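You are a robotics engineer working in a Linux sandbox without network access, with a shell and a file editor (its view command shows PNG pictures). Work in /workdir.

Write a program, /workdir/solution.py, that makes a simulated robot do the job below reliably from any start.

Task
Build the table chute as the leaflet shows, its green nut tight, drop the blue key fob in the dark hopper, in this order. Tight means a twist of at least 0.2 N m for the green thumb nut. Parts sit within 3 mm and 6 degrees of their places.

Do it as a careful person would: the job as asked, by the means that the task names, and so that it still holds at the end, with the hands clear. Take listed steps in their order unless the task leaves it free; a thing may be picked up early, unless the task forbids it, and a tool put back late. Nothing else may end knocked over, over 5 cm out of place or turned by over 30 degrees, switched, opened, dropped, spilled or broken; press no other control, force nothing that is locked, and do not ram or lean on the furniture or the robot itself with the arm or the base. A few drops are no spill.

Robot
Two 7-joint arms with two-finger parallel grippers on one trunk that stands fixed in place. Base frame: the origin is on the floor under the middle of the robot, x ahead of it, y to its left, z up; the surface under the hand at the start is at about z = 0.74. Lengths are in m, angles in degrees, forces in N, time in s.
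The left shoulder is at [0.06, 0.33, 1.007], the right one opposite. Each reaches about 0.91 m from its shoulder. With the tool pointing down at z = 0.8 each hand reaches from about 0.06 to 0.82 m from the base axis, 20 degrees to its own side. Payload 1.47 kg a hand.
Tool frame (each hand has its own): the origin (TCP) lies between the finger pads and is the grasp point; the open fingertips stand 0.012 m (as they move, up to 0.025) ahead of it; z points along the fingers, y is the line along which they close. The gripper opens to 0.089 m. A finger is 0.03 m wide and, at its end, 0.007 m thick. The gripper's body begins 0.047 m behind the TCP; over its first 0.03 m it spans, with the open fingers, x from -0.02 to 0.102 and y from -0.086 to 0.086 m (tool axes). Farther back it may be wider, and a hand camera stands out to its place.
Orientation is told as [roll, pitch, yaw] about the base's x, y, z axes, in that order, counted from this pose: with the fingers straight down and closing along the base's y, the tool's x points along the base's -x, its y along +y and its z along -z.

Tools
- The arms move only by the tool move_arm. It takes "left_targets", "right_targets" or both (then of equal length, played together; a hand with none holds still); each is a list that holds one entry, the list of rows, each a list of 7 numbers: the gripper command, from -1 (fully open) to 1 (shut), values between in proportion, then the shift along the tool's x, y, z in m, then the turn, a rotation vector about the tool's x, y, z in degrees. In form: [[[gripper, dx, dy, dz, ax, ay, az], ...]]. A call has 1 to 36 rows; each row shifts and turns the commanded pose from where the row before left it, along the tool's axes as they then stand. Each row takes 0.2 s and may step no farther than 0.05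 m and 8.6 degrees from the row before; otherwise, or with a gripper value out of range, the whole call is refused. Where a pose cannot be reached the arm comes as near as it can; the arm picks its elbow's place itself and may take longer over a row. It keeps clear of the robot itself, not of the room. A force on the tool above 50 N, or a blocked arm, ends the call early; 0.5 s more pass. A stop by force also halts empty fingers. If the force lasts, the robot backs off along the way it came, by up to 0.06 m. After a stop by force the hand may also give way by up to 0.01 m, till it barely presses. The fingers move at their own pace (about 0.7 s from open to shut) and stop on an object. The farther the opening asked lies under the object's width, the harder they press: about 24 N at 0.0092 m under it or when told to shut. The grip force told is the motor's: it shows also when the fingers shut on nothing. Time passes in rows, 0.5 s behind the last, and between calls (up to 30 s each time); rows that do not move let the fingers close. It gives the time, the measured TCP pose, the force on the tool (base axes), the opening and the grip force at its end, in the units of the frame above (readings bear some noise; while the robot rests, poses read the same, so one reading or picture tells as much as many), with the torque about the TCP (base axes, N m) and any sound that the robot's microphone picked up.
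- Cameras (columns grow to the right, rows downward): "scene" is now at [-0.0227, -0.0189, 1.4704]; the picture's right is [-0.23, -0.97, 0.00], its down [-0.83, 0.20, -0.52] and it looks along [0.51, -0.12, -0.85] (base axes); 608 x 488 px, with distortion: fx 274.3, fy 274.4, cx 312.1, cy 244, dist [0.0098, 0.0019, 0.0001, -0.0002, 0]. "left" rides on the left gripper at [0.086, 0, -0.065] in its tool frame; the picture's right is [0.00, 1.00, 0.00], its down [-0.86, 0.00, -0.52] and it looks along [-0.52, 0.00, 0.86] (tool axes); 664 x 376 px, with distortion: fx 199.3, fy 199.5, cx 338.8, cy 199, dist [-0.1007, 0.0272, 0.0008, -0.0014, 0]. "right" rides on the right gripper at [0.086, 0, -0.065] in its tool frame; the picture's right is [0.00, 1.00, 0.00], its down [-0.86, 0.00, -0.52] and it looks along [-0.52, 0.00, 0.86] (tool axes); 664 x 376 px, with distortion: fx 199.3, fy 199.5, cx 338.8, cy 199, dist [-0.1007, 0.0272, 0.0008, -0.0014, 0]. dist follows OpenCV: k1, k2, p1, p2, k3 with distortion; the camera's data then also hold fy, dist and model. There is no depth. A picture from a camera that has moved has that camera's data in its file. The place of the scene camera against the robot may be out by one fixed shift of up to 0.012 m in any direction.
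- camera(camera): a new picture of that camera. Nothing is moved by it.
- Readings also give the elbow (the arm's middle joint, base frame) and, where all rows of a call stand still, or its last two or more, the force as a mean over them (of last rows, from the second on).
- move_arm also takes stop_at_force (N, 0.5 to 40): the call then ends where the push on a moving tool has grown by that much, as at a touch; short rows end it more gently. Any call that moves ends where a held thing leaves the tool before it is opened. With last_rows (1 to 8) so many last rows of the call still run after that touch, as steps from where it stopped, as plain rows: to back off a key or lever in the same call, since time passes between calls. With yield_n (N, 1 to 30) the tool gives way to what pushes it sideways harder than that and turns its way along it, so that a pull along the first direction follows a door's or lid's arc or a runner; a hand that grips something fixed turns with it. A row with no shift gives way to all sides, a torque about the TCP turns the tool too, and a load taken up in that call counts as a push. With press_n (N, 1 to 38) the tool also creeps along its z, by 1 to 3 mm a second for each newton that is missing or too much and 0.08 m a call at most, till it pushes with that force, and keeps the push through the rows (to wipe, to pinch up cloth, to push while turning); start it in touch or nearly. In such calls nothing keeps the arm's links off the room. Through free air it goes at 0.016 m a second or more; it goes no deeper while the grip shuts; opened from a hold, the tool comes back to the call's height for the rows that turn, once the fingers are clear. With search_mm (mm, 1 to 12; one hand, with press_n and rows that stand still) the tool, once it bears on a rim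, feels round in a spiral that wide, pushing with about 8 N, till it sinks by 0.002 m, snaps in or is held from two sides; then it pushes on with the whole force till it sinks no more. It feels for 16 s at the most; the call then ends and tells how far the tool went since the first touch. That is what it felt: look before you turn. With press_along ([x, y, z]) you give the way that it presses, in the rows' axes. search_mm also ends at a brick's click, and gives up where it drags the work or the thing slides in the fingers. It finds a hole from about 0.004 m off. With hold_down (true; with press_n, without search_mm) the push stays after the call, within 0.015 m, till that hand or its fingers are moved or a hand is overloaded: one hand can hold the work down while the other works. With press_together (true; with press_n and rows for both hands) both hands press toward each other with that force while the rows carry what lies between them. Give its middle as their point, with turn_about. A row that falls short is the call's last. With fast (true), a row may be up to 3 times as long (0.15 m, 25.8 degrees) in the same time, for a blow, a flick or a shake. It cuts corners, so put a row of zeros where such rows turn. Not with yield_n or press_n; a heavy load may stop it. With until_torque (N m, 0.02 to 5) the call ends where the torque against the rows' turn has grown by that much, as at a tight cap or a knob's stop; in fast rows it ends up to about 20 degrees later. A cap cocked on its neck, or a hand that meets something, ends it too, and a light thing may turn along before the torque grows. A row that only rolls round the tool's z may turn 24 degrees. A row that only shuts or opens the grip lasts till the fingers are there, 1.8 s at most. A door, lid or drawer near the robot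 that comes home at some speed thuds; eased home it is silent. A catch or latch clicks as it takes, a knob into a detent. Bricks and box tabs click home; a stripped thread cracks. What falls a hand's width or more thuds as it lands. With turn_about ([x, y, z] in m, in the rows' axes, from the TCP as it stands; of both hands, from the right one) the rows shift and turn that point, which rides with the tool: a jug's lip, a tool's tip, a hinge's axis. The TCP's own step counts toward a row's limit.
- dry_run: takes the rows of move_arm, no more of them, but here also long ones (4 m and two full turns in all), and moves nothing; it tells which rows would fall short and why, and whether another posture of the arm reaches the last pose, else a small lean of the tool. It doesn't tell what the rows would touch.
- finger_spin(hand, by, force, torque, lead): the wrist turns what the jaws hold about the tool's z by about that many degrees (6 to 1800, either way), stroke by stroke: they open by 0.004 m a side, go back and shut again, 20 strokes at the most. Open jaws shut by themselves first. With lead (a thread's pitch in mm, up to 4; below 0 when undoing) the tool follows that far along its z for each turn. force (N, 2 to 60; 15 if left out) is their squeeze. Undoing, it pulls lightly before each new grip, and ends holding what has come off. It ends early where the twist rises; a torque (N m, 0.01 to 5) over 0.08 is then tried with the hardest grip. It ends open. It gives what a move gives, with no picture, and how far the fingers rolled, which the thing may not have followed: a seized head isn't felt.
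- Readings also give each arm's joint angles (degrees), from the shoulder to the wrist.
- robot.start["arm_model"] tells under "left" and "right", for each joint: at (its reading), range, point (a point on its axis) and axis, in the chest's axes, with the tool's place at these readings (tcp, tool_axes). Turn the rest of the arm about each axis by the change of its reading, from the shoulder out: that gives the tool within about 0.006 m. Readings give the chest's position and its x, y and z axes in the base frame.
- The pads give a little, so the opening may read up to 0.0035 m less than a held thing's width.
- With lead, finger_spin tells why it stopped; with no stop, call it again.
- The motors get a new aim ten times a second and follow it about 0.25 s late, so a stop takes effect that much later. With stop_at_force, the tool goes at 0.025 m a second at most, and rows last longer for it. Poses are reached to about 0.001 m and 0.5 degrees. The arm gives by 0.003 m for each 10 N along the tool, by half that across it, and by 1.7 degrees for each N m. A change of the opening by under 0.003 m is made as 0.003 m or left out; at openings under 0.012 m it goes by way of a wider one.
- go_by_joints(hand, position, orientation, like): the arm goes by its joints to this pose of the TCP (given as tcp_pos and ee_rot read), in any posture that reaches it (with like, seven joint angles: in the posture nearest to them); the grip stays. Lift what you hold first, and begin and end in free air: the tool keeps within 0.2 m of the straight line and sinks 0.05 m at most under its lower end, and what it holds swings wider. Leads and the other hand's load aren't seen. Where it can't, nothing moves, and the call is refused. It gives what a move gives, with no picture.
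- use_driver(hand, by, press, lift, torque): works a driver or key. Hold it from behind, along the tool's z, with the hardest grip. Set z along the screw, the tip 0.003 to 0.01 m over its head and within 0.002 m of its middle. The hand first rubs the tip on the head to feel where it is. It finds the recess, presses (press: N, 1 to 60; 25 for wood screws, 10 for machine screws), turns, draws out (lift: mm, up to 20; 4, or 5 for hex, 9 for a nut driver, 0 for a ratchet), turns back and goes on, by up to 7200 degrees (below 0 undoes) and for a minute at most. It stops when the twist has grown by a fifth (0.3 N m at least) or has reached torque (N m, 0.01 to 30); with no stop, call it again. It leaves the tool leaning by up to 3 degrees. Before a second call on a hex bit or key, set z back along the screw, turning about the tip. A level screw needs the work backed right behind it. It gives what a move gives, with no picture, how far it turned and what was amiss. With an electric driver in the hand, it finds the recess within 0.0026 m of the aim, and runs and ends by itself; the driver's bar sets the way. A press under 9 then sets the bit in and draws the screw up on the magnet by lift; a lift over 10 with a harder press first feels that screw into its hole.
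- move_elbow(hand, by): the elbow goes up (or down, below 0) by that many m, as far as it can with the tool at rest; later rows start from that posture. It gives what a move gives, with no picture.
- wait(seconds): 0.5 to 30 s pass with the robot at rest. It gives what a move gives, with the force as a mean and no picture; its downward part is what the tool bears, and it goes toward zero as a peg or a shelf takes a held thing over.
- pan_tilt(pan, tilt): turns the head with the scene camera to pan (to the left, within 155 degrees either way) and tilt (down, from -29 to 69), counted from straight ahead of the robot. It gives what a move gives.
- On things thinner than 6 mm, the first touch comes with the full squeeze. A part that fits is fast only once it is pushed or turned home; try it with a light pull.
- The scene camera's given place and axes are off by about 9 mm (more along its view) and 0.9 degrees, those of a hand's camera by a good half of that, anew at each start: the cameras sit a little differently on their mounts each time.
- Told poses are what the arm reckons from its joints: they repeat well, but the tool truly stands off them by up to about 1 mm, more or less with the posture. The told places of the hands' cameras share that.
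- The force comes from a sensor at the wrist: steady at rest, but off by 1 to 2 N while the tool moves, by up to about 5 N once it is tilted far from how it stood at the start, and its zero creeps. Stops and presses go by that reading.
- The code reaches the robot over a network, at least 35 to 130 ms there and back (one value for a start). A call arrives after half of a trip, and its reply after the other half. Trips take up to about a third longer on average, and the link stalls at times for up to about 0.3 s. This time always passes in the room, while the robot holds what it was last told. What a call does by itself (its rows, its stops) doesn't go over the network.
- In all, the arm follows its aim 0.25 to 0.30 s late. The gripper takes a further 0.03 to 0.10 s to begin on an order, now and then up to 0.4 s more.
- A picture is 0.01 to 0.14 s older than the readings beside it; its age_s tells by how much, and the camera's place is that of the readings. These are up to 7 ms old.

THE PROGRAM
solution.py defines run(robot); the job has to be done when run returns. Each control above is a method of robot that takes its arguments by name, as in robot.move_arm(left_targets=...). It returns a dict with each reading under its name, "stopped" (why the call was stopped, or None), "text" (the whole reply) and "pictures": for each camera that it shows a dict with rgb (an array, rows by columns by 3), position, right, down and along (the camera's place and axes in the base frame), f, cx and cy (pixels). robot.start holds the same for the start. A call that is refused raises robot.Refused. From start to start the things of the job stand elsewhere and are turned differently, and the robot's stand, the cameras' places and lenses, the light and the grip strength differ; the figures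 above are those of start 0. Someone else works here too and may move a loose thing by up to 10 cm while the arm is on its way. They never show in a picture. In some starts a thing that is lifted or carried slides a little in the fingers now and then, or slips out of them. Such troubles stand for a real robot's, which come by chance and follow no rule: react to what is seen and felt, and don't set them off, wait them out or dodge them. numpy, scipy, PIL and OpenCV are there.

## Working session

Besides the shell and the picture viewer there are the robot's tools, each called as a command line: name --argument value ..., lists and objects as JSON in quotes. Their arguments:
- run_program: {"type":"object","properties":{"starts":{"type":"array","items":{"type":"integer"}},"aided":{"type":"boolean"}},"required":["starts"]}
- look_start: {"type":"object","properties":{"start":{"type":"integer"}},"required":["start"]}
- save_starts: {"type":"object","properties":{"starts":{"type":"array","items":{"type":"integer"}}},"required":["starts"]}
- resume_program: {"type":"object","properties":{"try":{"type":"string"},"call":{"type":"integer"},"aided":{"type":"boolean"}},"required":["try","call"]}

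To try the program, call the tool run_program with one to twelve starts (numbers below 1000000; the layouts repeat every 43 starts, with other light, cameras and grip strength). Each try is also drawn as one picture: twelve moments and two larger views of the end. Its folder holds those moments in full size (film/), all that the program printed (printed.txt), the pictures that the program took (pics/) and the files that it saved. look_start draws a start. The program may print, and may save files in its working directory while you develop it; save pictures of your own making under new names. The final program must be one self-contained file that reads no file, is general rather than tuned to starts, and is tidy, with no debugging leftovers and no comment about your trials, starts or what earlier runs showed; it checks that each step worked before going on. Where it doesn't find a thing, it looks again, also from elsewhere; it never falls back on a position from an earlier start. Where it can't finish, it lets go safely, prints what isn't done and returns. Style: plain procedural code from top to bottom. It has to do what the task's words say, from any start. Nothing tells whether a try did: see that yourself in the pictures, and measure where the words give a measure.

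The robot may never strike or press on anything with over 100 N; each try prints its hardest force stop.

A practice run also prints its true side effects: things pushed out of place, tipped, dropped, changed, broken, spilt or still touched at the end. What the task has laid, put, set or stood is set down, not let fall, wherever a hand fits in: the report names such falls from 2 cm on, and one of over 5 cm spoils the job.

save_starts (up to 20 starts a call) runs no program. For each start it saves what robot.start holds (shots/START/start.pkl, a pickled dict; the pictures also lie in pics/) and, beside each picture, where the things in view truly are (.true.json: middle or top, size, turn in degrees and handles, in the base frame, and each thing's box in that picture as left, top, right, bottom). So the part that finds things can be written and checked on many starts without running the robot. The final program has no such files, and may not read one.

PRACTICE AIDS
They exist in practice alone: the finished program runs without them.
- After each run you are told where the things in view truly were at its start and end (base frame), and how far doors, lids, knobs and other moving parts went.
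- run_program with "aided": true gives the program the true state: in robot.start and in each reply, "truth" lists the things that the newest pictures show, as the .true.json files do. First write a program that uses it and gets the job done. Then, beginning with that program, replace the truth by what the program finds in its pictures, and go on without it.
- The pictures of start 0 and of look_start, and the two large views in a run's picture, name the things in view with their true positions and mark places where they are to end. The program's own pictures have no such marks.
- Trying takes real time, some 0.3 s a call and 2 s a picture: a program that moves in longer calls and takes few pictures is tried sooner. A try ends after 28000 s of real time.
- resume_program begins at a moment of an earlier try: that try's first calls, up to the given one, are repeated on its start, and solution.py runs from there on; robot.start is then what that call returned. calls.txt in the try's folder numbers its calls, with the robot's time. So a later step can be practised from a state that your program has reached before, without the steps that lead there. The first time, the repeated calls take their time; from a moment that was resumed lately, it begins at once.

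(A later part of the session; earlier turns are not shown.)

```bash
cd /workdir && ls && wc -l src/*.py dev/tail.py && cat mk.sh && cat src/a_head.py src/b_solid.py src/c_arm.py src/d_models.py
```

```text
data
dev
mk.sh
pics
runs
shots
solution.py
src
start0
view
   74 src/a_head.py
  115 src/b_solid.py
   88 src/c_arm.py
  152 src/d_models.py
  229 src/e_vision.py
   83 src/f_motion.py
  191 src/g_find.py
  355 src/h_plan.py
  145 src/i_route.py
  231 src/j_work.py
   82 dev/tail.py
 1745 total
#!/bin/sh
cd /workdir && cat src/*.py dev/tail.py > solution.py && python3 -c "import ast;ast.parse(open('solution.py').read())" && wc -l solution.py
"""Builds the table chute from its leaflet, tightens its nut and drops the key fob in its hopper.

Every thing is a small solid model. The hand cameras fit these models to the edges in their
pictures, a planner picks grips that the arms reach without touching anything else, and each
part is felt home and then looked at before the next one is fetched.
"""
import cv2
import numpy as np
from scipy.spatial import ConvexHull
from scipy.spatial.transform import Rotation

MM = 0.001
UP = np.array([0.0, 0.0, 1.0])
FINGERS_DOWN = np.diag([-1.0, 1.0, -1.0])
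HANDS = ("left", "right")


# ---------------------------------------------------------------- poses (4 x 4 matrices)

def pose_of(place=(0, 0, 0), axes=None):
    pose = np.eye(4)
    pose[:3, 3] = place
    if axes is not None:
        pose[:3, :3] = axes
    return pose


def shift(x=0.0, y=0.0, z=0.0):
    return pose_of((x, y, z))


def turn(axis, degrees):
    c, s = np.cos(np.radians(degrees)), np.sin(np.radians(degrees))
    i, j = {"x": (1, 2), "y": (2, 0), "z": (0, 1)}[axis]
    pose = np.eye(4)
    pose[i, i], pose[i, j], pose[j, i], pose[j, j] = c, -s, s, c
    return pose


def inverse(pose):
    return pose_of(-pose[:3, :3].T @ pose[:3, 3], pose[:3, :3].T)


def carry(pose, points):
    return points @ pose[:3, :3].T + pose[:3, 3]


def raised(pose, height):
    return shift(z=height) @ pose


def from_step(step):
    """The pose for a shift (m) followed by a rotation vector (rad)."""
    return pose_of(step[:3], cv2.Rodrigues(np.array(step[3:6], float))[0])


def to_step(pose):
    return np.r_[pose[:3, 3], Rotation.from_matrix(pose[:3, :3]).as_rotvec()]


def apart(a, b):
    """Distance (m) and angle (degrees) between two poses."""
    step = to_step(inverse(a) @ b)
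    return np.linalg.norm(step[:3]), np.degrees(np.linalg.norm(step[3:]))


def heading(pose):
    return np.degrees(np.arctan2(pose[1, 0], pose[0, 0]))


def unit(vectors):
    return vectors / np.maximum(np.linalg.norm(vectors, axis=-1, keepdims=True), 1e-12)


# ---------------------------------------------------------------- solids: unions of convex pieces

def box(x0, x1, y0, y1, z0, z1):
    return np.array([(x, y, z) for x in (x0, x1) for y in (y0, y1) for z in (z0, z1)], float)


def upright(outline, z0, z1):
    return np.array([(x, y, z) for z in (z0, z1) for x, y in outline], float)


def sideways(profile, y0, y1):
    return np.array([(x, y, z) for y in (y0, y1) for x, z in profile], float)


def circle(radius, count, x=0.0, y=0.0):
    angles = np.arange(count) * 2 * np.pi / count
    return np.c_[x + radius * np.cos(angles), y + radius * np.sin(angles)]


def cut_corners(x0, x1, y0, y1, cut):
    return [(x0 + cut, y0), (x1 - cut, y0), (x1, y0 + cut), (x1, y1 - cut),
            (x1 - cut, y1), (x0 + cut, y1), (x0, y1 - cut), (x0, y0 + cut)]


def walls(x, y, levels):
    """Four walls round (x, y). A level is (z, inner half x, inner half y, outer half x, outer half y)."""
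    corners = [(1, 1), (-1, 1), (-1, -1), (1, -1), (1, 1)]
    return [np.array([(x + sx * level[k], y + sy * level[k + 1], level[0])
                      for sx, sy in corners[side:side + 2] for level in levels for k in (1, 3)])
            for side in range(4)]


def convex_piece(corners):
    """The planes of a convex piece, and its edges as (corner, corner, plane, plane)."""
    hull = ConvexHull(corners)
    planes, face_of = [], []
    for plane in hull.equations:
        same = [k for k, known in enumerate(planes) if plane[:3] @ known[:3] > 0.99995]
        if not same:
            planes.append(plane)
        face_of.append(same[0] if same else len(planes) - 1)
    edges = []
    for k, triangle in enumerate(hull.simplices):
        for corner, other in enumerate(hull.neighbors[k]):
            if other > k and face_of[other] != face_of[k]:
                edges.append((*np.delete(triangle, corner), face_of[k], face_of[other]))
    return np.array(planes), edges


def depth_in(model, points):
    """How far each point lies outside the solid (below 0: inside)."""
    heights = points @ model["planes"][:, :3].T + model["planes"][:, 3]
    return np.maximum.reduceat(heights, model["first"], axis=1).min(axis=1)


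def solid(pieces, spacing=2.0, marks=()):
    """A model from convex pieces (mm), with sample points along the edges that show.

    Marks are further lines on its faces, each as (one end, other end, the face's normal).
    """
    pieces = [piece * MM for piece in pieces]
    hulls = [convex_piece(piece) for piece in pieces]
    corners = np.vstack(pieces)
    middle = (corners.min(axis=0) + corners.max(axis=0)) / 2
    model = {"corners": corners, "middle": middle, "half": corners.max(axis=0) - middle,
             "radius": np.linalg.norm(corners - middle, axis=1).max(),
             "cuts": np.cumsum([len(piece) for piece in pieces[:-1]]),
             "planes": np.vstack([planes for planes, _ in hulls]),
             "first": np.cumsum([0] + [len(planes) for planes, _ in hulls[:-1]])}
    lines = [(piece[a], piece[b], planes[left, :3], planes[right, :3], 0)
             for piece, (planes, edges) in zip(pieces, hulls) for a, b, left, right in edges]
    lines += [(np.array(a) * MM, np.array(b) * MM, normal, normal, 1) for a, b, normal in marks]
    rows = []
    for a, b, left, right, is_mark in lines:
        count = int(round(np.linalg.norm(b - a) / (spacing * MM)))
        rows += [np.r_[a + (k + 0.5) / count * (b - a), unit(b - a), left, right, is_mark] for k in range(count)]
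    points, along, left, right, is_mark = np.split(np.array(rows), [3, 6, 9, 12], axis=1)
    is_mark = is_mark[:, 0] > 0
    shows, seam = np.zeros((2, len(points)), bool)
    for face, other in ((left, right), (right, left)):
        inward = 0.3 * MM * unit(face * np.sum(face * other, axis=1, keepdims=True) - other)
        above = 0.05 * MM * face
        bare = depth_in(model, points + inward + above) > 0
        flush = (depth_in(model, points - inward + above) > 0) & (depth_in(model, points - inward - above) < 0)
        shows |= bare
        seam |= bare & flush
    keep = np.flatnonzero(shows & ~seam | is_mark)
    keep = keep[np.sort(np.unique(np.round(points[keep] / (0.2 * MM)), axis=0, return_index=True)[1])]
    model.update(points=points[keep], along=along[keep], left=left[keep], right=right[keep],
                 sharp=(is_mark | (np.sum(left * right, axis=1) < 0.85))[keep])
    return model


def hidden_by(model, eye, points):
    """Which points the solid hides from the eye; both are given in the solid's frame."""
    start = model["planes"][:, :3] @ eye + model["planes"][:, 3] + 0.1 * MM
    slope = (points - eye) @ model["planes"][:, :3].T
    slope[np.abs(slope) < 1e-12] = 1e-12
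    reach = -start / slope
    enter = np.maximum.reduceat(np.where(slope < 0, reach, 0.0), model["first"], axis=1)
    leave = np.minimum.reduceat(np.where(slope > 0, reach, 1.0), model["first"], axis=1)
    return (enter < leave).any(axis=1)


def edges_seen(model, eye):
    """The edge samples that an eye in the solid's frame sees, and which of them are outlines."""
    sight = unit(eye - model["points"])
    left, right = np.sum(sight * model["left"], axis=1), np.sum(sight * model["right"], axis=1)
    outline = left * right < 0
    crease = (np.minimum(left, right) > 0.12) & model["sharp"]
    index = np.flatnonzero(outline | crease)
    index = index[~hidden_by(model, eye, model["points"][index])]
    return index, outline[index]


# ---------------------------------------------------------------- the arms' geometry

def spins(axis, angles):
    """Rotation matrices about y or z for an array of angles (rad)."""
    c, s = np.cos(angles), np.sin(angles)
    out = np.zeros(np.shape(angles) + (3, 3))
    i, j, k = (2, 0, 1) if axis == "y" else (0, 1, 2)
    out[..., i, i], out[..., i, j], out[..., j, i], out[..., j, j], out[..., k, k] = c, -s, s, c, 1.0
    return out


def arm_geometry(start, hand):
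    """The arm's joints and tool at zero joint angles, counted from its shoulder."""
    told = start["arm_model"][hand]
    moved, points, axes = np.eye(4), [], []
    for angle, point, axis in zip(told["at"], np.array(told["point"]), unit(np.array(told["axis"]))):
        points.append(carry(moved, point))
        axes.append(moved[:3, :3] @ axis)
        moved = moved @ shift(*point) @ from_step(np.r_[0, 0, 0, -np.radians(angle) * axis]) @ shift(*-point)
    in_plane = np.array([1.0, 0.0, 1.0])
    return {"shoulder": points[0] + start["chest position"], "signs": np.sign(np.sum(axes, axis=1)),
            "elbow": (points[3] - points[0]) * in_plane, "forearm": (points[5] - points[3]) * in_plane,
            "reach": (carry(moved, np.array(told["tcp"])) - points[5]) * in_plane,
            "tool": np.round(moved[:3, :3] @ np.array(told["tool_axes"]).T), "range": np.array(told["range"])}


def arm_poses(arm, joints):
    """Tool poses, elbows and wrists for rows of joint angles."""
    a = np.radians(np.atleast_2d(joints)) * arm["signs"]
    upper = spins("z", a[:, 0]) @ spins("y", a[:, 1]) @ spins("z", a[:, 2])
    fore = upper @ spins("y", a[:, 3])
    palm = fore @ spins("z", a[:, 4]) @ spins("y", a[:, 5])
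    elbows = arm["shoulder"] + upper @ arm["elbow"]
    wrists = elbows + fore @ arm["forearm"]
    tools = np.tile(np.eye(4), (len(a), 1, 1))
    tools[:, :3, :3] = palm @ spins("z", a[:, 6]) @ arm["tool"]
    tools[:, :3, 3] = wrists + palm @ arm["reach"]
    return tools, elbows, wrists


def all_postures(arm, tool):
    """Joint angles that reach the tool pose, solved in closed form for each angle of the last joint."""
    last = np.radians(np.arange(-170.0, 171.0, 2.0))
    palm = tool[:3, :3] @ arm["tool"].T @ spins("z", -last)
    wrist = tool[:3, 3] - palm @ arm["reach"] - arm["shoulder"]
    upper, fore = arm["elbow"], arm["forearm"]
    bend = (np.sum(wrist ** 2, axis=1) - upper @ upper - fore @ fore) / (2 * np.linalg.norm(upper) * np.linalg.norm(fore))
    fourth = np.arccos(np.clip(bend, -1, 1)) + np.arctan2(upper[0], upper[2]) - np.arctan2(fore[0], fore[2])
    in_fore = spins("y", -fourth) @ upper + fore
    in_palm = np.einsum("nji,nj->ni", palm, wrist)
    sine = -in_palm[:, 1] / in_fore[:, 0]
    ok = (np.abs(bend) < 0.985) & (np.abs(sine) < 1)
    last, palm, fourth, in_fore, in_palm, sine = last[ok], palm[ok], fourth[ok], in_fore[ok], in_palm[ok], sine[ok]
    found = []
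    for fifth in (np.arcsin(sine), np.pi - np.arcsin(sine)):
        sixth = np.arctan2(in_fore[:, 0] * np.cos(fifth), in_fore[:, 2]) - np.arctan2(in_palm[:, 0], in_palm[:, 2])
        top = palm @ spins("y", -sixth) @ spins("z", -fifth) @ spins("y", -fourth)
        for way in (1, -1):
            found.append(np.c_[np.arctan2(way * top[:, 1, 2], way * top[:, 0, 2]),
                               way * np.arccos(np.clip(top[:, 2, 2], -1, 1)),
                               np.arctan2(way * top[:, 2, 1], -way * top[:, 2, 0]), fourth, fifth, sixth, last])
    joints = (np.degrees(np.vstack(found)) * arm["signs"] + 180) % 360 - 180
    return joints[((joints > arm["range"][:, 0] + 5) & (joints < arm["range"][:, 1] - 5)).all(axis=1)]


def posture_costs(arm, joints):
    """Low for an arm with its elbow up, away from the trunk, from its stops and from full stretch."""
    _, elbows, wrists = arm_poses(arm, joints)
    slack = np.minimum(joints - arm["range"][:, 0], arm["range"][:, 1] - joints)
    cost = np.sum(np.maximum(30 - slack, 0) ** 2, axis=1) / 250
    cost += (joints[:, 2] / 60) ** 2 + (joints[:, 4] / 50) ** 2 + (joints[:, 0] / 150) ** 2
    cost += (np.maximum(50 - joints[:, 3], 0) / 12) ** 2 + (np.maximum(10 - joints[:, 5], 0) / 15) ** 2
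    cost += (np.maximum(1.12 - elbows[:, 2], 0) / 0.03) ** 2 + (np.maximum(0.9 - wrists[:, 2], 0) / 0.03) ** 2
    return cost + (np.maximum(0.22 - np.linalg.norm(elbows[:, :2], axis=1), 0) / 0.02) ** 2


def best_posture(arm, tool, near=None):
    """The easiest joint angles for a tool pose and their cost, or (None, inf)."""
    joints = all_postures(arm, tool)
    if not len(joints):
        return None, np.inf
    cost = posture_costs(arm, joints)
    if near is not None:
        cost = cost + np.sum(((joints - near) / 60) ** 2, axis=1)
    best = np.argmin(cost)
    return (joints[best], cost[best]) if cost[best] < 12 else (None, np.inf)


# ---------------------------------------------------------------- the kit and the hand (sizes in mm)

SOCKET_Y = {"short pillar": 95.0, "medium pillar": 162.0, "tall pillar": 229.0}
PILLAR_HEIGHT = {"short pillar": 66.0, "medium pillar": 102.0, "tall pillar": 145.0}
PILLAR_UNDER = {"low section": "short pillar", "medium section": "medium pillar", "high section": "tall pillar"}
PLATE_TOP, BOARD_TOP = 8.0, 6.0
MAST_X, MAST_Y, MAST_TOP, TENON_TOP, STUD_TOP = 81.7, 227.8, 222.0, 234.3, 244.4
SIGN_SLOT, GUARD_SLOT = (-47.8, 162.0), (0.0, -88.1)
HOPPER_HOLE, HOPPER_ARM, HOPPER_RIM = 81.7, 14.0, 44.0
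NUT_HEIGHT = 13.0
RACKED = {"print board": {"fob": -74.8, "sign": 67.8}, "pillar board": {"tall pillar": -60.0, "medium pillar": 0.0}}


def pocket(x, y, inner, outer, z0, z1):
    return walls(x, y, [(z, *inner, *outer) for z in (z0, z1)])


def bar(x, y, z0, z1):
    """A 20 mm profile and the lips of its four grooves."""
    lips = [[(x + 9.9 * a - side * b, y + 9.9 * b + side * a, z) for z in (z0, z1)] + [(a, b, 0)]
            for a, b in ((1, 0), (0, 1), (-1, 0), (0, -1)) for side in (2.3, -2.3)]
    return [box(x - 9.9, x + 9.9, y - 9.9, y + 9.9, z0, z1)], lips


def plate_model():
    pieces, lips = bar(MAST_X, MAST_Y, PLATE_TOP, MAST_TOP)
    pieces += [upright(cut_corners(-79.8, 79.8, -98, 263.7, 3), 0, PLATE_TOP), box(79.8, 103.6, 200.7, 255.5, 0, PLATE_TOP),
               upright(cut_corners(MAST_X - 6.8, MAST_X + 6.8, MAST_Y - 6.8, MAST_Y + 6.8, 0.1), MAST_TOP, TENON_TOP),
               upright(circle(2.8, 8, MAST_X, MAST_Y), TENON_TOP, STUD_TOP)]
    for y in SOCKET_Y.values():
        pieces += pocket(0, y, (10.6, 10.6), (13.4, 13.4), PLATE_TOP, 25)
    pieces += pocket(*SIGN_SLOT, (3, 30.7), (5.6, 33.3), PLATE_TOP, 17.5)
    pieces += pocket(*GUARD_SLOT, (20.6, 3.8), (23.2, 7), PLATE_TOP, 25)
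    return solid(pieces, 4.0, lips)


def section_model(back, wall_top, floor):
    """A slide section; x runs downhill."""
    profile = [(back, 0), (32.4, 0)] + wall_top
    pieces = [sideways(profile, 25, 27.8), sideways(profile, -27.8, -25),
              sideways([(-32.4, 0), (32.4, 0), (32.4, 8), (-32.4, floor)], -25, 25)]
    if back < -32.4:
        pieces.append(box(back, -32.4, -25, 25, 0, wall_top[-1][1]))
    return solid(pieces, 2.5)


def hopper_model():
    near, far = HOPPER_HOLE - 7.5, HOPPER_HOLE + 7.5
    throat = (14.3, 24, 24, 27.7, 27.7)
    pieces = walls(0, 0, [(0, *throat[1:]), throat]) + walls(0, 0, [throat, (HOPPER_RIM, 37.8, 37.8, 41.4, 41.4)])
    pieces += [box(-16, 16, 27.7, near, 0, HOPPER_ARM), box(-16, 16, far, 97.6, 0, HOPPER_ARM),
               box(-16, -7.5, near, far, 0, HOPPER_ARM), box(7.5, 16, near, far, 0, HOPPER_ARM)]
    return solid(pieces, 2.5)


def guard_model():
    """The guard stands on its tab, and its head leans toward +y."""
    levels = [(0, 20.1, 0), (35.3, 20.1, 0), (54.2, 29, 0), (84.4, 29, 13.7), (90.4, 23, 16.4)]
    rings = [[(side * half, y + skin, z) for side in (1, -1) for skin in (-2.8, 2.8)] for z, half, y in levels]
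    return solid([np.array(sum(rings[a:b], []), float) for a, b in ((0, 2), (1, 3), (2, 5))])


def dish_body():
    inner, outer = circle(71, 16), circle(76.5, 16)
    return solid([upright(outer, 0, 3)] + [upright([inner[k - 1], inner[k], outer[k - 1], outer[k]], 3, 49.5)
                                           for k in range(16)], 6.0)


def kit_models():
    stations = (32.4, 16.2, 0, -16.2, -32.4)
    bow = [(10.4 + 22 * np.cos(a), 60.8 + 22 * np.sin(a)) for a in np.linspace(0, np.pi / 2, 6)]
    pillar_board = [upright(cut_corners(-90, 90, -29.7, 29.7, 3), 0, BOARD_TOP)]
    for x in (-60, 0, 60):
        pillar_board += pocket(x, 0, (11.6, 11.6), (14.2, 14.2), BOARD_TOP, 22.2)
    print_board = [upright(cut_corners(-109.7, 109.7, -36, 36, 3), 0, BOARD_TOP)]
    print_board += pocket(-74.8, 0, (23.7, 4.1), (26.3, 6.6), BOARD_TOP, 11.5)
    print_board += pocket(-5, 0, (21.3, 6), (24.2, 8.7), BOARD_TOP, 21.7)
    print_board += pocket(67.8, 0, (31.1, 4), (33.6, 6.2), BOARD_TOP, 14)
    models = {
        "plate": plate_model(), "hopper": hopper_model(), "guard": guard_model(),
        "low section": section_model(-32.4, list(zip(stations, (36.4, 47.9, 57.1, 64, 68.2))), 40.3),
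        "medium section": section_model(-32.4, list(zip(stations, (36.6, 49.9, 61, 69.6, 75.2))), 47.3),
        "high section": section_model(-35.6, bow + [(-35.6, 82.8)], 50.5),
        "nut": solid([upright(circle(13.6, 24), 0, NUT_HEIGHT)], 1.2),
        "sign": solid([box(-30, 30, -2.4, 2.4, 0, 33.5)]),
        "fob": solid([sideways(cut_corners(-22.3, 22.3, 0, 18.6, 2.5), -2.8, 2.8)]),
        "pillar board": solid(pillar_board, 3.0), "print board": solid(print_board, 3.0),
        "dish": solid([upright(circle(74, 48), 47.5, 48.5)], 4.8),
        "leaflet": solid([sideways([(-96, 0), (96, 0), (49, 276)], -210, 210)], 6.0)}
    for name, height in PILLAR_HEIGHT.items():
        pieces, lips = bar(0, 0, 0, height)
        models[name] = solid(pieces, 2.5, lips)
    for board, pieces in (("pillar board", pillar_board), ("print board", print_board)):
        models["full " + board] = solid(pieces + [models[name]["corners"] / MM + (x, 0, BOARD_TOP)
                                                  for name, x in RACKED[board].items()], 3.0)
    return models


def knuckle(width):
    """Where a finger's main joint stands (y, z in the tool frame, mm) at this opening (mm)."""
    y = width / 2 + 26
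    return y, np.sqrt(55 ** 2 - (y - 35) ** 2) - 90.9


def fingertip(width):
    """How far the fingertips stand ahead of the TCP (mm)."""
    return knuckle(width)[1] + 61


def slab(outline, half):
    return np.array([(x, y, z) for x in (-half, half) for y, z in outline], float)


def hand_model(width, fingers_only=False):
    """The gripper with its camera and wrist at an opening (mm), in the tool frame."""
    key = (round(width), fingers_only)
    if key not in HAND_MODELS:
        (y, z), pad = knuckle(key[0]), key[0] / 2
        finger = [box(-15.5, 15.5, pad, pad + 7, z + 18, z + 61),
                  slab([(pad + 3, z + 10), (y + 8, z - 7), (y + 8, z + 5), (pad + 11, z + 52), (pad + 3, z + 52)], 8),
                  slab([(y + 8, z), (y - 8, z), (28, -90), (38, -98), (y / 2 + 33, z / 2 - 52)], 9),
                  slab([(y - 8, z + 21), (y - 22, z + 17), (14, -72), (27, -80), (y + 6, z)], 15.5)]
        body = np.vstack([upright(cut_corners(-20, 20, -47, 47, 8), -47, -60),
                          upright(cut_corners(-26, 26, -53, 53, 12), -80, -85), upright(circle(39, 8), -135, -150)])
        rest = [body, upright(circle(44, 8), -150, -290), sideways([(30, -125), (36, -133), (100, -85), (94, -77)], -7, 7),
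                sideways([(98, -60), (76, -73), (88, -94), (111, -81)], -16, 16)]
        HAND_MODELS[key] = solid(finger + [piece * (1, -1, 1) for piece in finger] + ([] if fingers_only else rest), 7.0)
    return HAND_MODELS[key]


def stances_of(name):
    """The ways in which a thing can rest on level ground, its usual one first."""
    sides = [(1, 0, 0), (-1, 0, 0), (0, 1, 0), (0, -1, 0)]
    downs = {"guard": [(0, 0.984, -0.178), (0, -1, 0)], "sign": [(0, 0, -1), (0, 1, 0)], "fob": [(0, 0, -1), (0, 1, 0)],
             "hopper": [(0, 0, -1), (0, 0, 1), (0.95, 0, -0.3), (-0.95, 0, -0.3)],
             **{pillar: [(0, 0, -1), (1, 0, 0)] for pillar in PILLAR_HEIGHT},
             **{section: [(0, 0, -1)] + sides for section in PILLAR_UNDER}}.get(name, [])
    turns = [pose_of(axes=Rotation.align_vectors([-UP], [down])[0].as_matrix()) for down in downs]
    stances = [raised(pose, -carry(pose, MODELS[name]["corners"])[:, 2].min()) for pose in turns] or [np.eye(4)]
    head_over_an_edge = shift(z=2.8 * MM) @ turn("x", -90)
    return stances + [head_over_an_edge] * (name == "guard")


HAND_MODELS = {}
MODELS = kit_models()
BODIES = {**MODELS, "dish": dish_body()}
STANCES = {name: stances_of(name) for name in MODELS}
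PLACES = {}         # the pose of each thing that has been found, in the base frame
BUILT = []          # the parts that are home
MOUNTS = {}         # for each hand camera: its true pose in the frame that the robot tells for it
```

```bash
cd /workdir && cat src/e_vision.py src/f_motion.py
```

```text
# ---------------------------------------------------------------- pictures

def make_view(hand, picture, tool, width):
    """A picture of a hand camera, with the hand's pose and opening (mm) when it was taken."""
    u, _, vt = np.linalg.svd(np.stack([picture["right"], picture["down"], picture["along"]], axis=1))
    image = cv2.GaussianBlur(np.asarray(picture["rgb"], np.float32), (0, 0), 0.7)
    view = {"hand": hand, "image": image, "told": pose_of(picture["position"], u @ vt), "tool": tool, "width": width,
            "lens": (picture["f"], picture.get("fy", picture["f"]), picture["cx"], picture["cy"]),
            "dist": np.array(picture.get("dist", np.zeros(5)), float), "maps": {}}
    view["clear"] = clear_of_hand(view)
    return view


def eye_of(view):
    return view["told"] @ MOUNTS[view["hand"]]


def project(view, points):
    """Pixels for points in the camera's frame; those behind it land far outside the picture."""
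    fx, fy, cx, cy = view["lens"]
    k1, k2, p1, p2, _ = view["dist"]
    depth = np.maximum(points[..., 2], 1e-3)
    x, y = points[..., 0] / depth, points[..., 1] / depth
    r2 = np.minimum(x * x + y * y, 6.0)
    scale = 1 + k1 * r2 + k2 * r2 * r2
    return np.stack([fx * (x * scale + 2 * p1 * x * y + p2 * (r2 + 2 * x * x)) + cx,
                     fy * (y * scale + p1 * (r2 + 2 * y * y) + 2 * p2 * x * y) + cy], axis=-1)


def pixels_of(view, points):
    return project(view, carry(inverse(eye_of(view)), points))


def look_up(table, pixels):
    """The values of a per-pixel table at these pixels; its border stands for all that lies outside."""
    column = np.clip(pixels[..., 0] + 0.5, 0, table.shape[1] - 1).astype(int)
    row = np.clip(pixels[..., 1] + 0.5, 0, table.shape[0] - 1).astype(int)
    return table[row, column]


def clear_of_hand(view):
    """1 where the picture shows neither its own rim nor its own hand, with room for an uncertain mount."""
    clear = np.zeros(view["image"].shape[:2], np.uint8)
    clear[5:-5, 5:-5] = 1
    hand = hand_model(view["width"])
    points = carry(inverse(eye_of(view)) @ view["tool"], hand["corners"])
    for piece in np.split(points, hand["cuts"])[:8]:
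        outline = cv2.convexHull(project(view, piece[piece[:, 2] > 0.01]).astype(np.int32))
        cv2.fillConvexPoly(clear, outline, 0)
        cv2.polylines(clear, [outline], True, 0, 10)
    clear[int(view["lens"][3] + 0.62 * view["lens"][1]):] = 0
    return clear


def edge_field(view, blur):
    """The picture's edges as a field of (cos, sin) of twice their direction, strong ones counting about 1."""
    if blur not in view["maps"]:
        dx, dy = (cv2.Sobel(view["image"], -1, *order, scale=1 / 8) for order in ((1, 0), (0, 1)))
        field = np.dstack([np.mean(dx * dx - dy * dy, axis=2), np.mean(2 * dx * dy, axis=2)])
        power = np.linalg.norm(field, axis=2, keepdims=True)
        field /= np.sqrt(power) * (np.sqrt(power) + 8) + 8
        view["maps"][blur] = cv2.GaussianBlur(field * view["clear"][..., None], (0, 0), blur)
    return view["maps"][blur]


def colour_map(view, colour):
    """How much each pixel has the named colour (0 to 1), judged against the table's own colour."""
    if "table" not in view["maps"]:
        around = carry(PLACES["plate"], np.mgrid[-0.18:0.2:0.01, -0.4:0.65:0.01, 0:1].reshape(3, -1).T)
        pixels = pixels_of(view, around)
        samples = look_up(view["image"], pixels)[look_up(view["clear"], pixels) > 0]
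        samples = samples if len(samples) > 50 else view["image"].reshape(-1, 3)
        light = samples.sum(axis=1)
        table = np.median(samples[light >= np.median(light)], axis=0)
        red, green, blue = np.moveaxis(np.log((view["image"] + 8) / (table + 8)), 2, 0)
        bright, tint = (red + green + blue) / 3, blue - red
        marks = {"dark": np.minimum((-0.85 - bright) / 0.25, np.minimum(tint - 0.04, 0.55 - tint) / 0.08),
                 "grey": np.minimum((bright + 1.1) / 0.2, np.minimum(tint - 0.14, 0.6 - tint) / 0.08),
                 "orange": (red - green - 0.3) / 0.15,
                 "green": np.minimum(green - red - 0.35, green - blue + 0.1) / 0.15,
                 "blue": np.minimum(tint - 0.7, blue - green - 0.3) / 0.15,
                 "table": np.minimum((0.13 - np.abs(tint) - np.abs(green - red)) / 0.05, (bright + 1.0) / 0.2)}
        view["maps"].update({name: np.clip(mark + 0.5, 0, 1) for name, mark in marks.items()})
    return view["maps"][colour]


# ---------------------------------------------------------------- fitting models to edges

def visible_edges(view, model, pose, blockers=(), in_hand=False):
    """Edge samples in view: their indices, pixels, normals in the picture, and which are outlines."""
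    eye = eye_of(view)
    to_camera = inverse(eye) @ pose
    index, outline = edges_seen(model, inverse(to_camera)[:3, 3])
    points = carry(to_camera, model["points"][index])
    pixels = project(view, points)
    if in_hand:
        height, width = view["clear"].shape
        keep = (np.abs(pixels - (width / 2, height / 2)) < (width / 2 - 5, height / 2 - 5)).all(axis=1)
    else:
        keep = look_up(view["clear"], pixels) > 0
    keep &= points[:, 2] > 0.02
    for other, other_pose in blockers:
        to_other = inverse(other_pose)
        lens, targets = carry(to_other, eye[:3, 3]), carry(to_other @ eye, points)
        sight, offset = unit(targets - lens), other["middle"] - lens
        test = keep & (offset @ offset - (sight @ offset) ** 2 < other["radius"] ** 2)
        if test.any():
            keep[test] = ~hidden_by(other, lens, targets[test])
    index, points, pixels = index[keep], points[keep], pixels[keep]
    along = unit(project(view, points + 1e-4 * model["along"][index] @ to_camera[:3, :3].T) - pixels)
    return index, pixels, along[:, ::-1] * (-1, 1), outline[keep]


def find_edges(view, pixels, normals, outline, reach):
    """For each sample, how far along its normal the picture's edge lies, and a weight (0: none there).

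    A sample looks no farther than half way to the model's next edge, and inner edges that lie too
    close to another to be told apart are left out; these get the weight -1.
    """
    along = normals[:, ::-1] * (1, -1)
    across = normals @ pixels.T - np.sum(normals * pixels, axis=1, keepdims=True)
    beside = along @ pixels.T - np.sum(along * pixels, axis=1, keepdims=True)
    parallel = (np.abs(beside) < 2) & (np.abs(normals @ normals.T) > 0.9)
    before = np.where(parallel & (across < -0.35), across, -99).max(axis=1)
    behind = np.where(parallel & (across > 0.35), across, 99).min(axis=1)
    steps = np.arange(-reach - 1.5, reach + 1.6, 0.5)
    profile = 0
    for side in (-1, 0, 1):
        spots = ((pixels + side * along)[:, None] + steps[:, None] * normals[:, None]).astype(np.float32)
        profile = profile + cv2.remap(view["image"], spots[..., 0], spots[..., 1], cv2.INTER_CUBIC,
                                      borderMode=cv2.BORDER_REPLICATE) / 3
    slope = np.sqrt(np.mean((profile[:, 2:] - profile[:, :-2]) ** 2, axis=2))
    steps, here = steps[2:-2], slope[:, 1:-1]
    peak = (here >= slope[:, :-2]) & (here > slope[:, 2:]) & (here > 2.0)
    peak &= steps > np.where(outline & (before > -2.5), -99, before / 2)[:, None]
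    peak &= steps < np.where(outline & (behind < 2.5), 99, behind / 2)[:, None]
    merit = np.where(peak, np.sqrt(here) * np.exp(-0.5 * (steps / (0.6 * reach)) ** 2), 0)
    rows, best = np.arange(len(pixels)), merit.argmax(axis=1)
    a, b, c = slope[rows, best], slope[rows, best + 1], slope[rows, best + 2]
    offsets = steps[best] + 0.25 * (a - c) / np.minimum(a - 2 * b + c, -1e-6)
    weights = np.where(merit.max(axis=1) > 0, b / (b + 8), 0)
    return np.where(weights > 0, offsets, 0), np.where(outline | (np.minimum(-before, behind) > 2.2), weights, -1)


def edge_equations(view, model, pose, reach, blockers=(), in_hand=False):
    """Offsets (pixels), weights, and how the offsets answer to a step of the thing and of the camera."""
    index, pixels, normals, outline = visible_edges(view, model, pose, blockers, in_hand)
    if len(index) < 4:
        return np.zeros(0), np.zeros(0), np.zeros((0, 6)), np.zeros((0, 6))
    offsets, weights = find_edges(view, pixels, normals, outline, reach)
    eye = eye_of(view)
    points = carry(inverse(eye) @ pose, model["points"][index])
    pull = np.stack([np.sum((project(view, points + 1e-5 * axis) - pixels) * normals, axis=1) / 1e-5
                     for axis in np.eye(3)], axis=1)
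    base_pull, lever = pull @ eye[:3, :3].T, (model["points"][index] - model["middle"]) @ pose[:3, :3].T
    keep = weights >= 0
    return (offsets[keep], weights[keep], np.c_[base_pull, np.cross(lever, base_pull)][keep],
            -np.c_[pull, np.cross(points, pull)][keep])


def nudged(model, pose, step):
    """The pose after a step in base axes, turning about the thing's middle."""
    middle = carry(pose, model["middle"])
    return shift(*middle) @ from_step(step) @ shift(*-middle) @ pose


def robust_step(offsets, weights, slopes, stiffness, drift, reach):
    """The least-squares step that discounts stray edges; stiffness pulls the drift so far back to zero."""
    step = np.zeros(slopes.shape[1])
    for scale in (1.0, 0.5, 0.35, 0.35):
        trust = weights / (1 + ((offsets - slopes @ step) / (scale * reach)) ** 2) ** 2
        step = np.linalg.solve(slopes.T @ (slopes * trust[:, None]) + stiffness,
                               slopes.T @ (trust * offsets) - stiffness @ drift)
    return step


def stiffness_of(millimetres, degrees, axes=np.eye(3)):
    """The prior of a fit, from the play along and about three axes."""
    frame = np.kron(np.eye(2), axes)
    return frame @ np.diag(1 / np.r_[np.array(millimetres) * MM, np.radians(degrees)] ** 2) @ frame.T


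STANDING = stiffness_of((20, 20, 0.01), (0.005, 0.005, 20))
LOOSE = stiffness_of((20, 20, 8), (8, 8, 20))


def blockers_for(*names):
    return [(MODELS[name], pose) for name, pose in PLACES.items() if name not in names and name != "dish"]


def fit(model, pose, views, stiffness, blockers=(), reaches=(4, 3, 2, 2), in_hand=False):
    """The pose nearby that lays the model's edges on those in the views."""
    drift = np.zeros(6)
    for reach in reaches:
        parts = [edge_equations(view, model, pose, reach, blockers, in_hand) for view in views]
        offsets, weights, slopes = (np.concatenate([part[k] for part in parts]) for k in range(3))
        step = robust_step(offsets, weights, slopes, stiffness, drift, reach)
        pose, drift = nudged(model, pose, step), drift + step
    return pose


def support(model, pose, views, blockers=(), in_hand=False):
    """How well the views bear the pose out (0 to 1); few edge samples count for little."""
    parts = [edge_equations(view, model, pose, 2, blockers, in_hand) for view in views]
    offsets, weights = (np.concatenate([part[k] for part in parts]) for k in range(2))
    agreed = np.minimum(weights / 0.5, 1) * np.exp(-0.5 * (offsets / 0.8) ** 2)
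    return agreed.sum() / max(len(agreed), 80)


def sweep(model, poses, views, span, stride, blockers=(), blur=1.5, samples=110):
    """Slides each pose over a square of the table; gives (score, pose) of each one's best place, best first."""
    shifts = np.mgrid[-span:span + 1e-6:stride, -span:span + 1e-6:stride, 0:1].reshape(3, -1).T
    found = []
    for pose in poses:
        total, count = np.zeros(len(shifts)), 20
        for view in views:
            index, _, normals, _ = visible_edges(view, model, pose, blockers)
            some = slice(None, None, len(index) // samples + 1)
            index, normals = index[some], normals[some]
            to_camera = inverse(eye_of(view))
            points = carry(to_camera @ pose, model["points"][index]) + (shifts @ to_camera[:3, :3].T)[:, None]
            field = look_up(edge_field(view, blur), project(view, points.astype(np.float32)))
            total += field[..., 0] @ (normals[:, 0] ** 2 - normals[:, 1] ** 2) + field[..., 1] @ (2 * normals.prod(axis=1))
            count += len(index)
        best = np.argmax(total)
        found.append((total[best] / count, shift(*shifts[best]) @ pose))
    return sorted(found, key=lambda entry: -entry[0])


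# ---------------------------------------------------------------- moving a hand

OPEN = 89.0
SIDE = {"left": 1, "right": -1}
ARMS, GRIPS, READING = {}, {}, {}
BUSY = {"hand": "right"}        # the hand that works; the other one is parked
HELD = {}                       # the name of what the busy hand holds, and its hold on it


def note(reply):
    READING.update(reply)
    return reply


def tool_of(hand):
    spin = Rotation.from_euler("xyz", READING[hand + "_ee_rot"], degrees=True)
    return pose_of(READING[hand + "_tcp_pos"], spin.as_matrix() @ FINGERS_DOWN)


def joints_of(hand):
    return np.array(READING[hand + "_joint angles"], float)


def width_of(hand):
    return READING[hand + "_grip_width"] / MM


def force_of(hand):
    return np.array(READING[hand + "_force"], float)


def between(start, end, share):
    """The pose at this share of the straight way from start to end."""
    return start @ from_step(share * to_step(inverse(start) @ end))


def row(hand, step=np.zeros(6)):
    return [float(1 - 2 * GRIPS[hand] / OPEN), *map(float, step[:3]), *map(float, np.degrees(step[3:]))]


def send(robot, hand, rows, **guards):
    return note(robot.move_arm(**{hand + "_targets": [rows]}, **guards))


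def glide(robot, hand, *targets, pace=0.045, **guards):
    """Moves the tool on straight lines through the targets; tells whether it got there unstopped."""
    poses = [tool_of(hand)]
    for target in targets:
        start = poses[-1]
        distance, angle = apart(start, target)
        count = int(max(distance / pace, angle / 8)) + 1
        poses += [between(start, target, (k + 1) / count) for k in range(count)]
    rows = [row(hand, to_step(inverse(a) @ b)) for a, b in zip(poses, poses[1:])]
    for first in range(0, len(rows), 36):
        if send(robot, hand, rows[first:first + 36], **guards)["stopped"]:
            return False
    return True


def swing(robot, hand, target, joints):
    """Moves the arm by its joints; tells whether it got there."""
    angles = Rotation.from_matrix(target[:3, :3] @ FINGERS_DOWN).as_euler("xyz", degrees=True)
    try:
        reply = note(robot.go_by_joints(hand=hand, position=target[:3, 3].tolist(), orientation=angles.tolist(),
                                        like=joints.tolist()))
    except robot.Refused:
        return False
    return not reply["stopped"]


def set_grip(robot, hand, width):
    GRIPS[hand] = float(np.clip(width, 0, OPEN))
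    send(robot, hand, [row(hand)])


def look(robot, hand):
    return make_view(hand, robot.camera(camera=hand)["pictures"][hand], tool_of(hand), width_of(hand))


def fingers_down(x, y, z, yaw):
    return shift(x, y, z) @ turn("z", yaw) @ pose_of(axes=FINGERS_DOWN)
```

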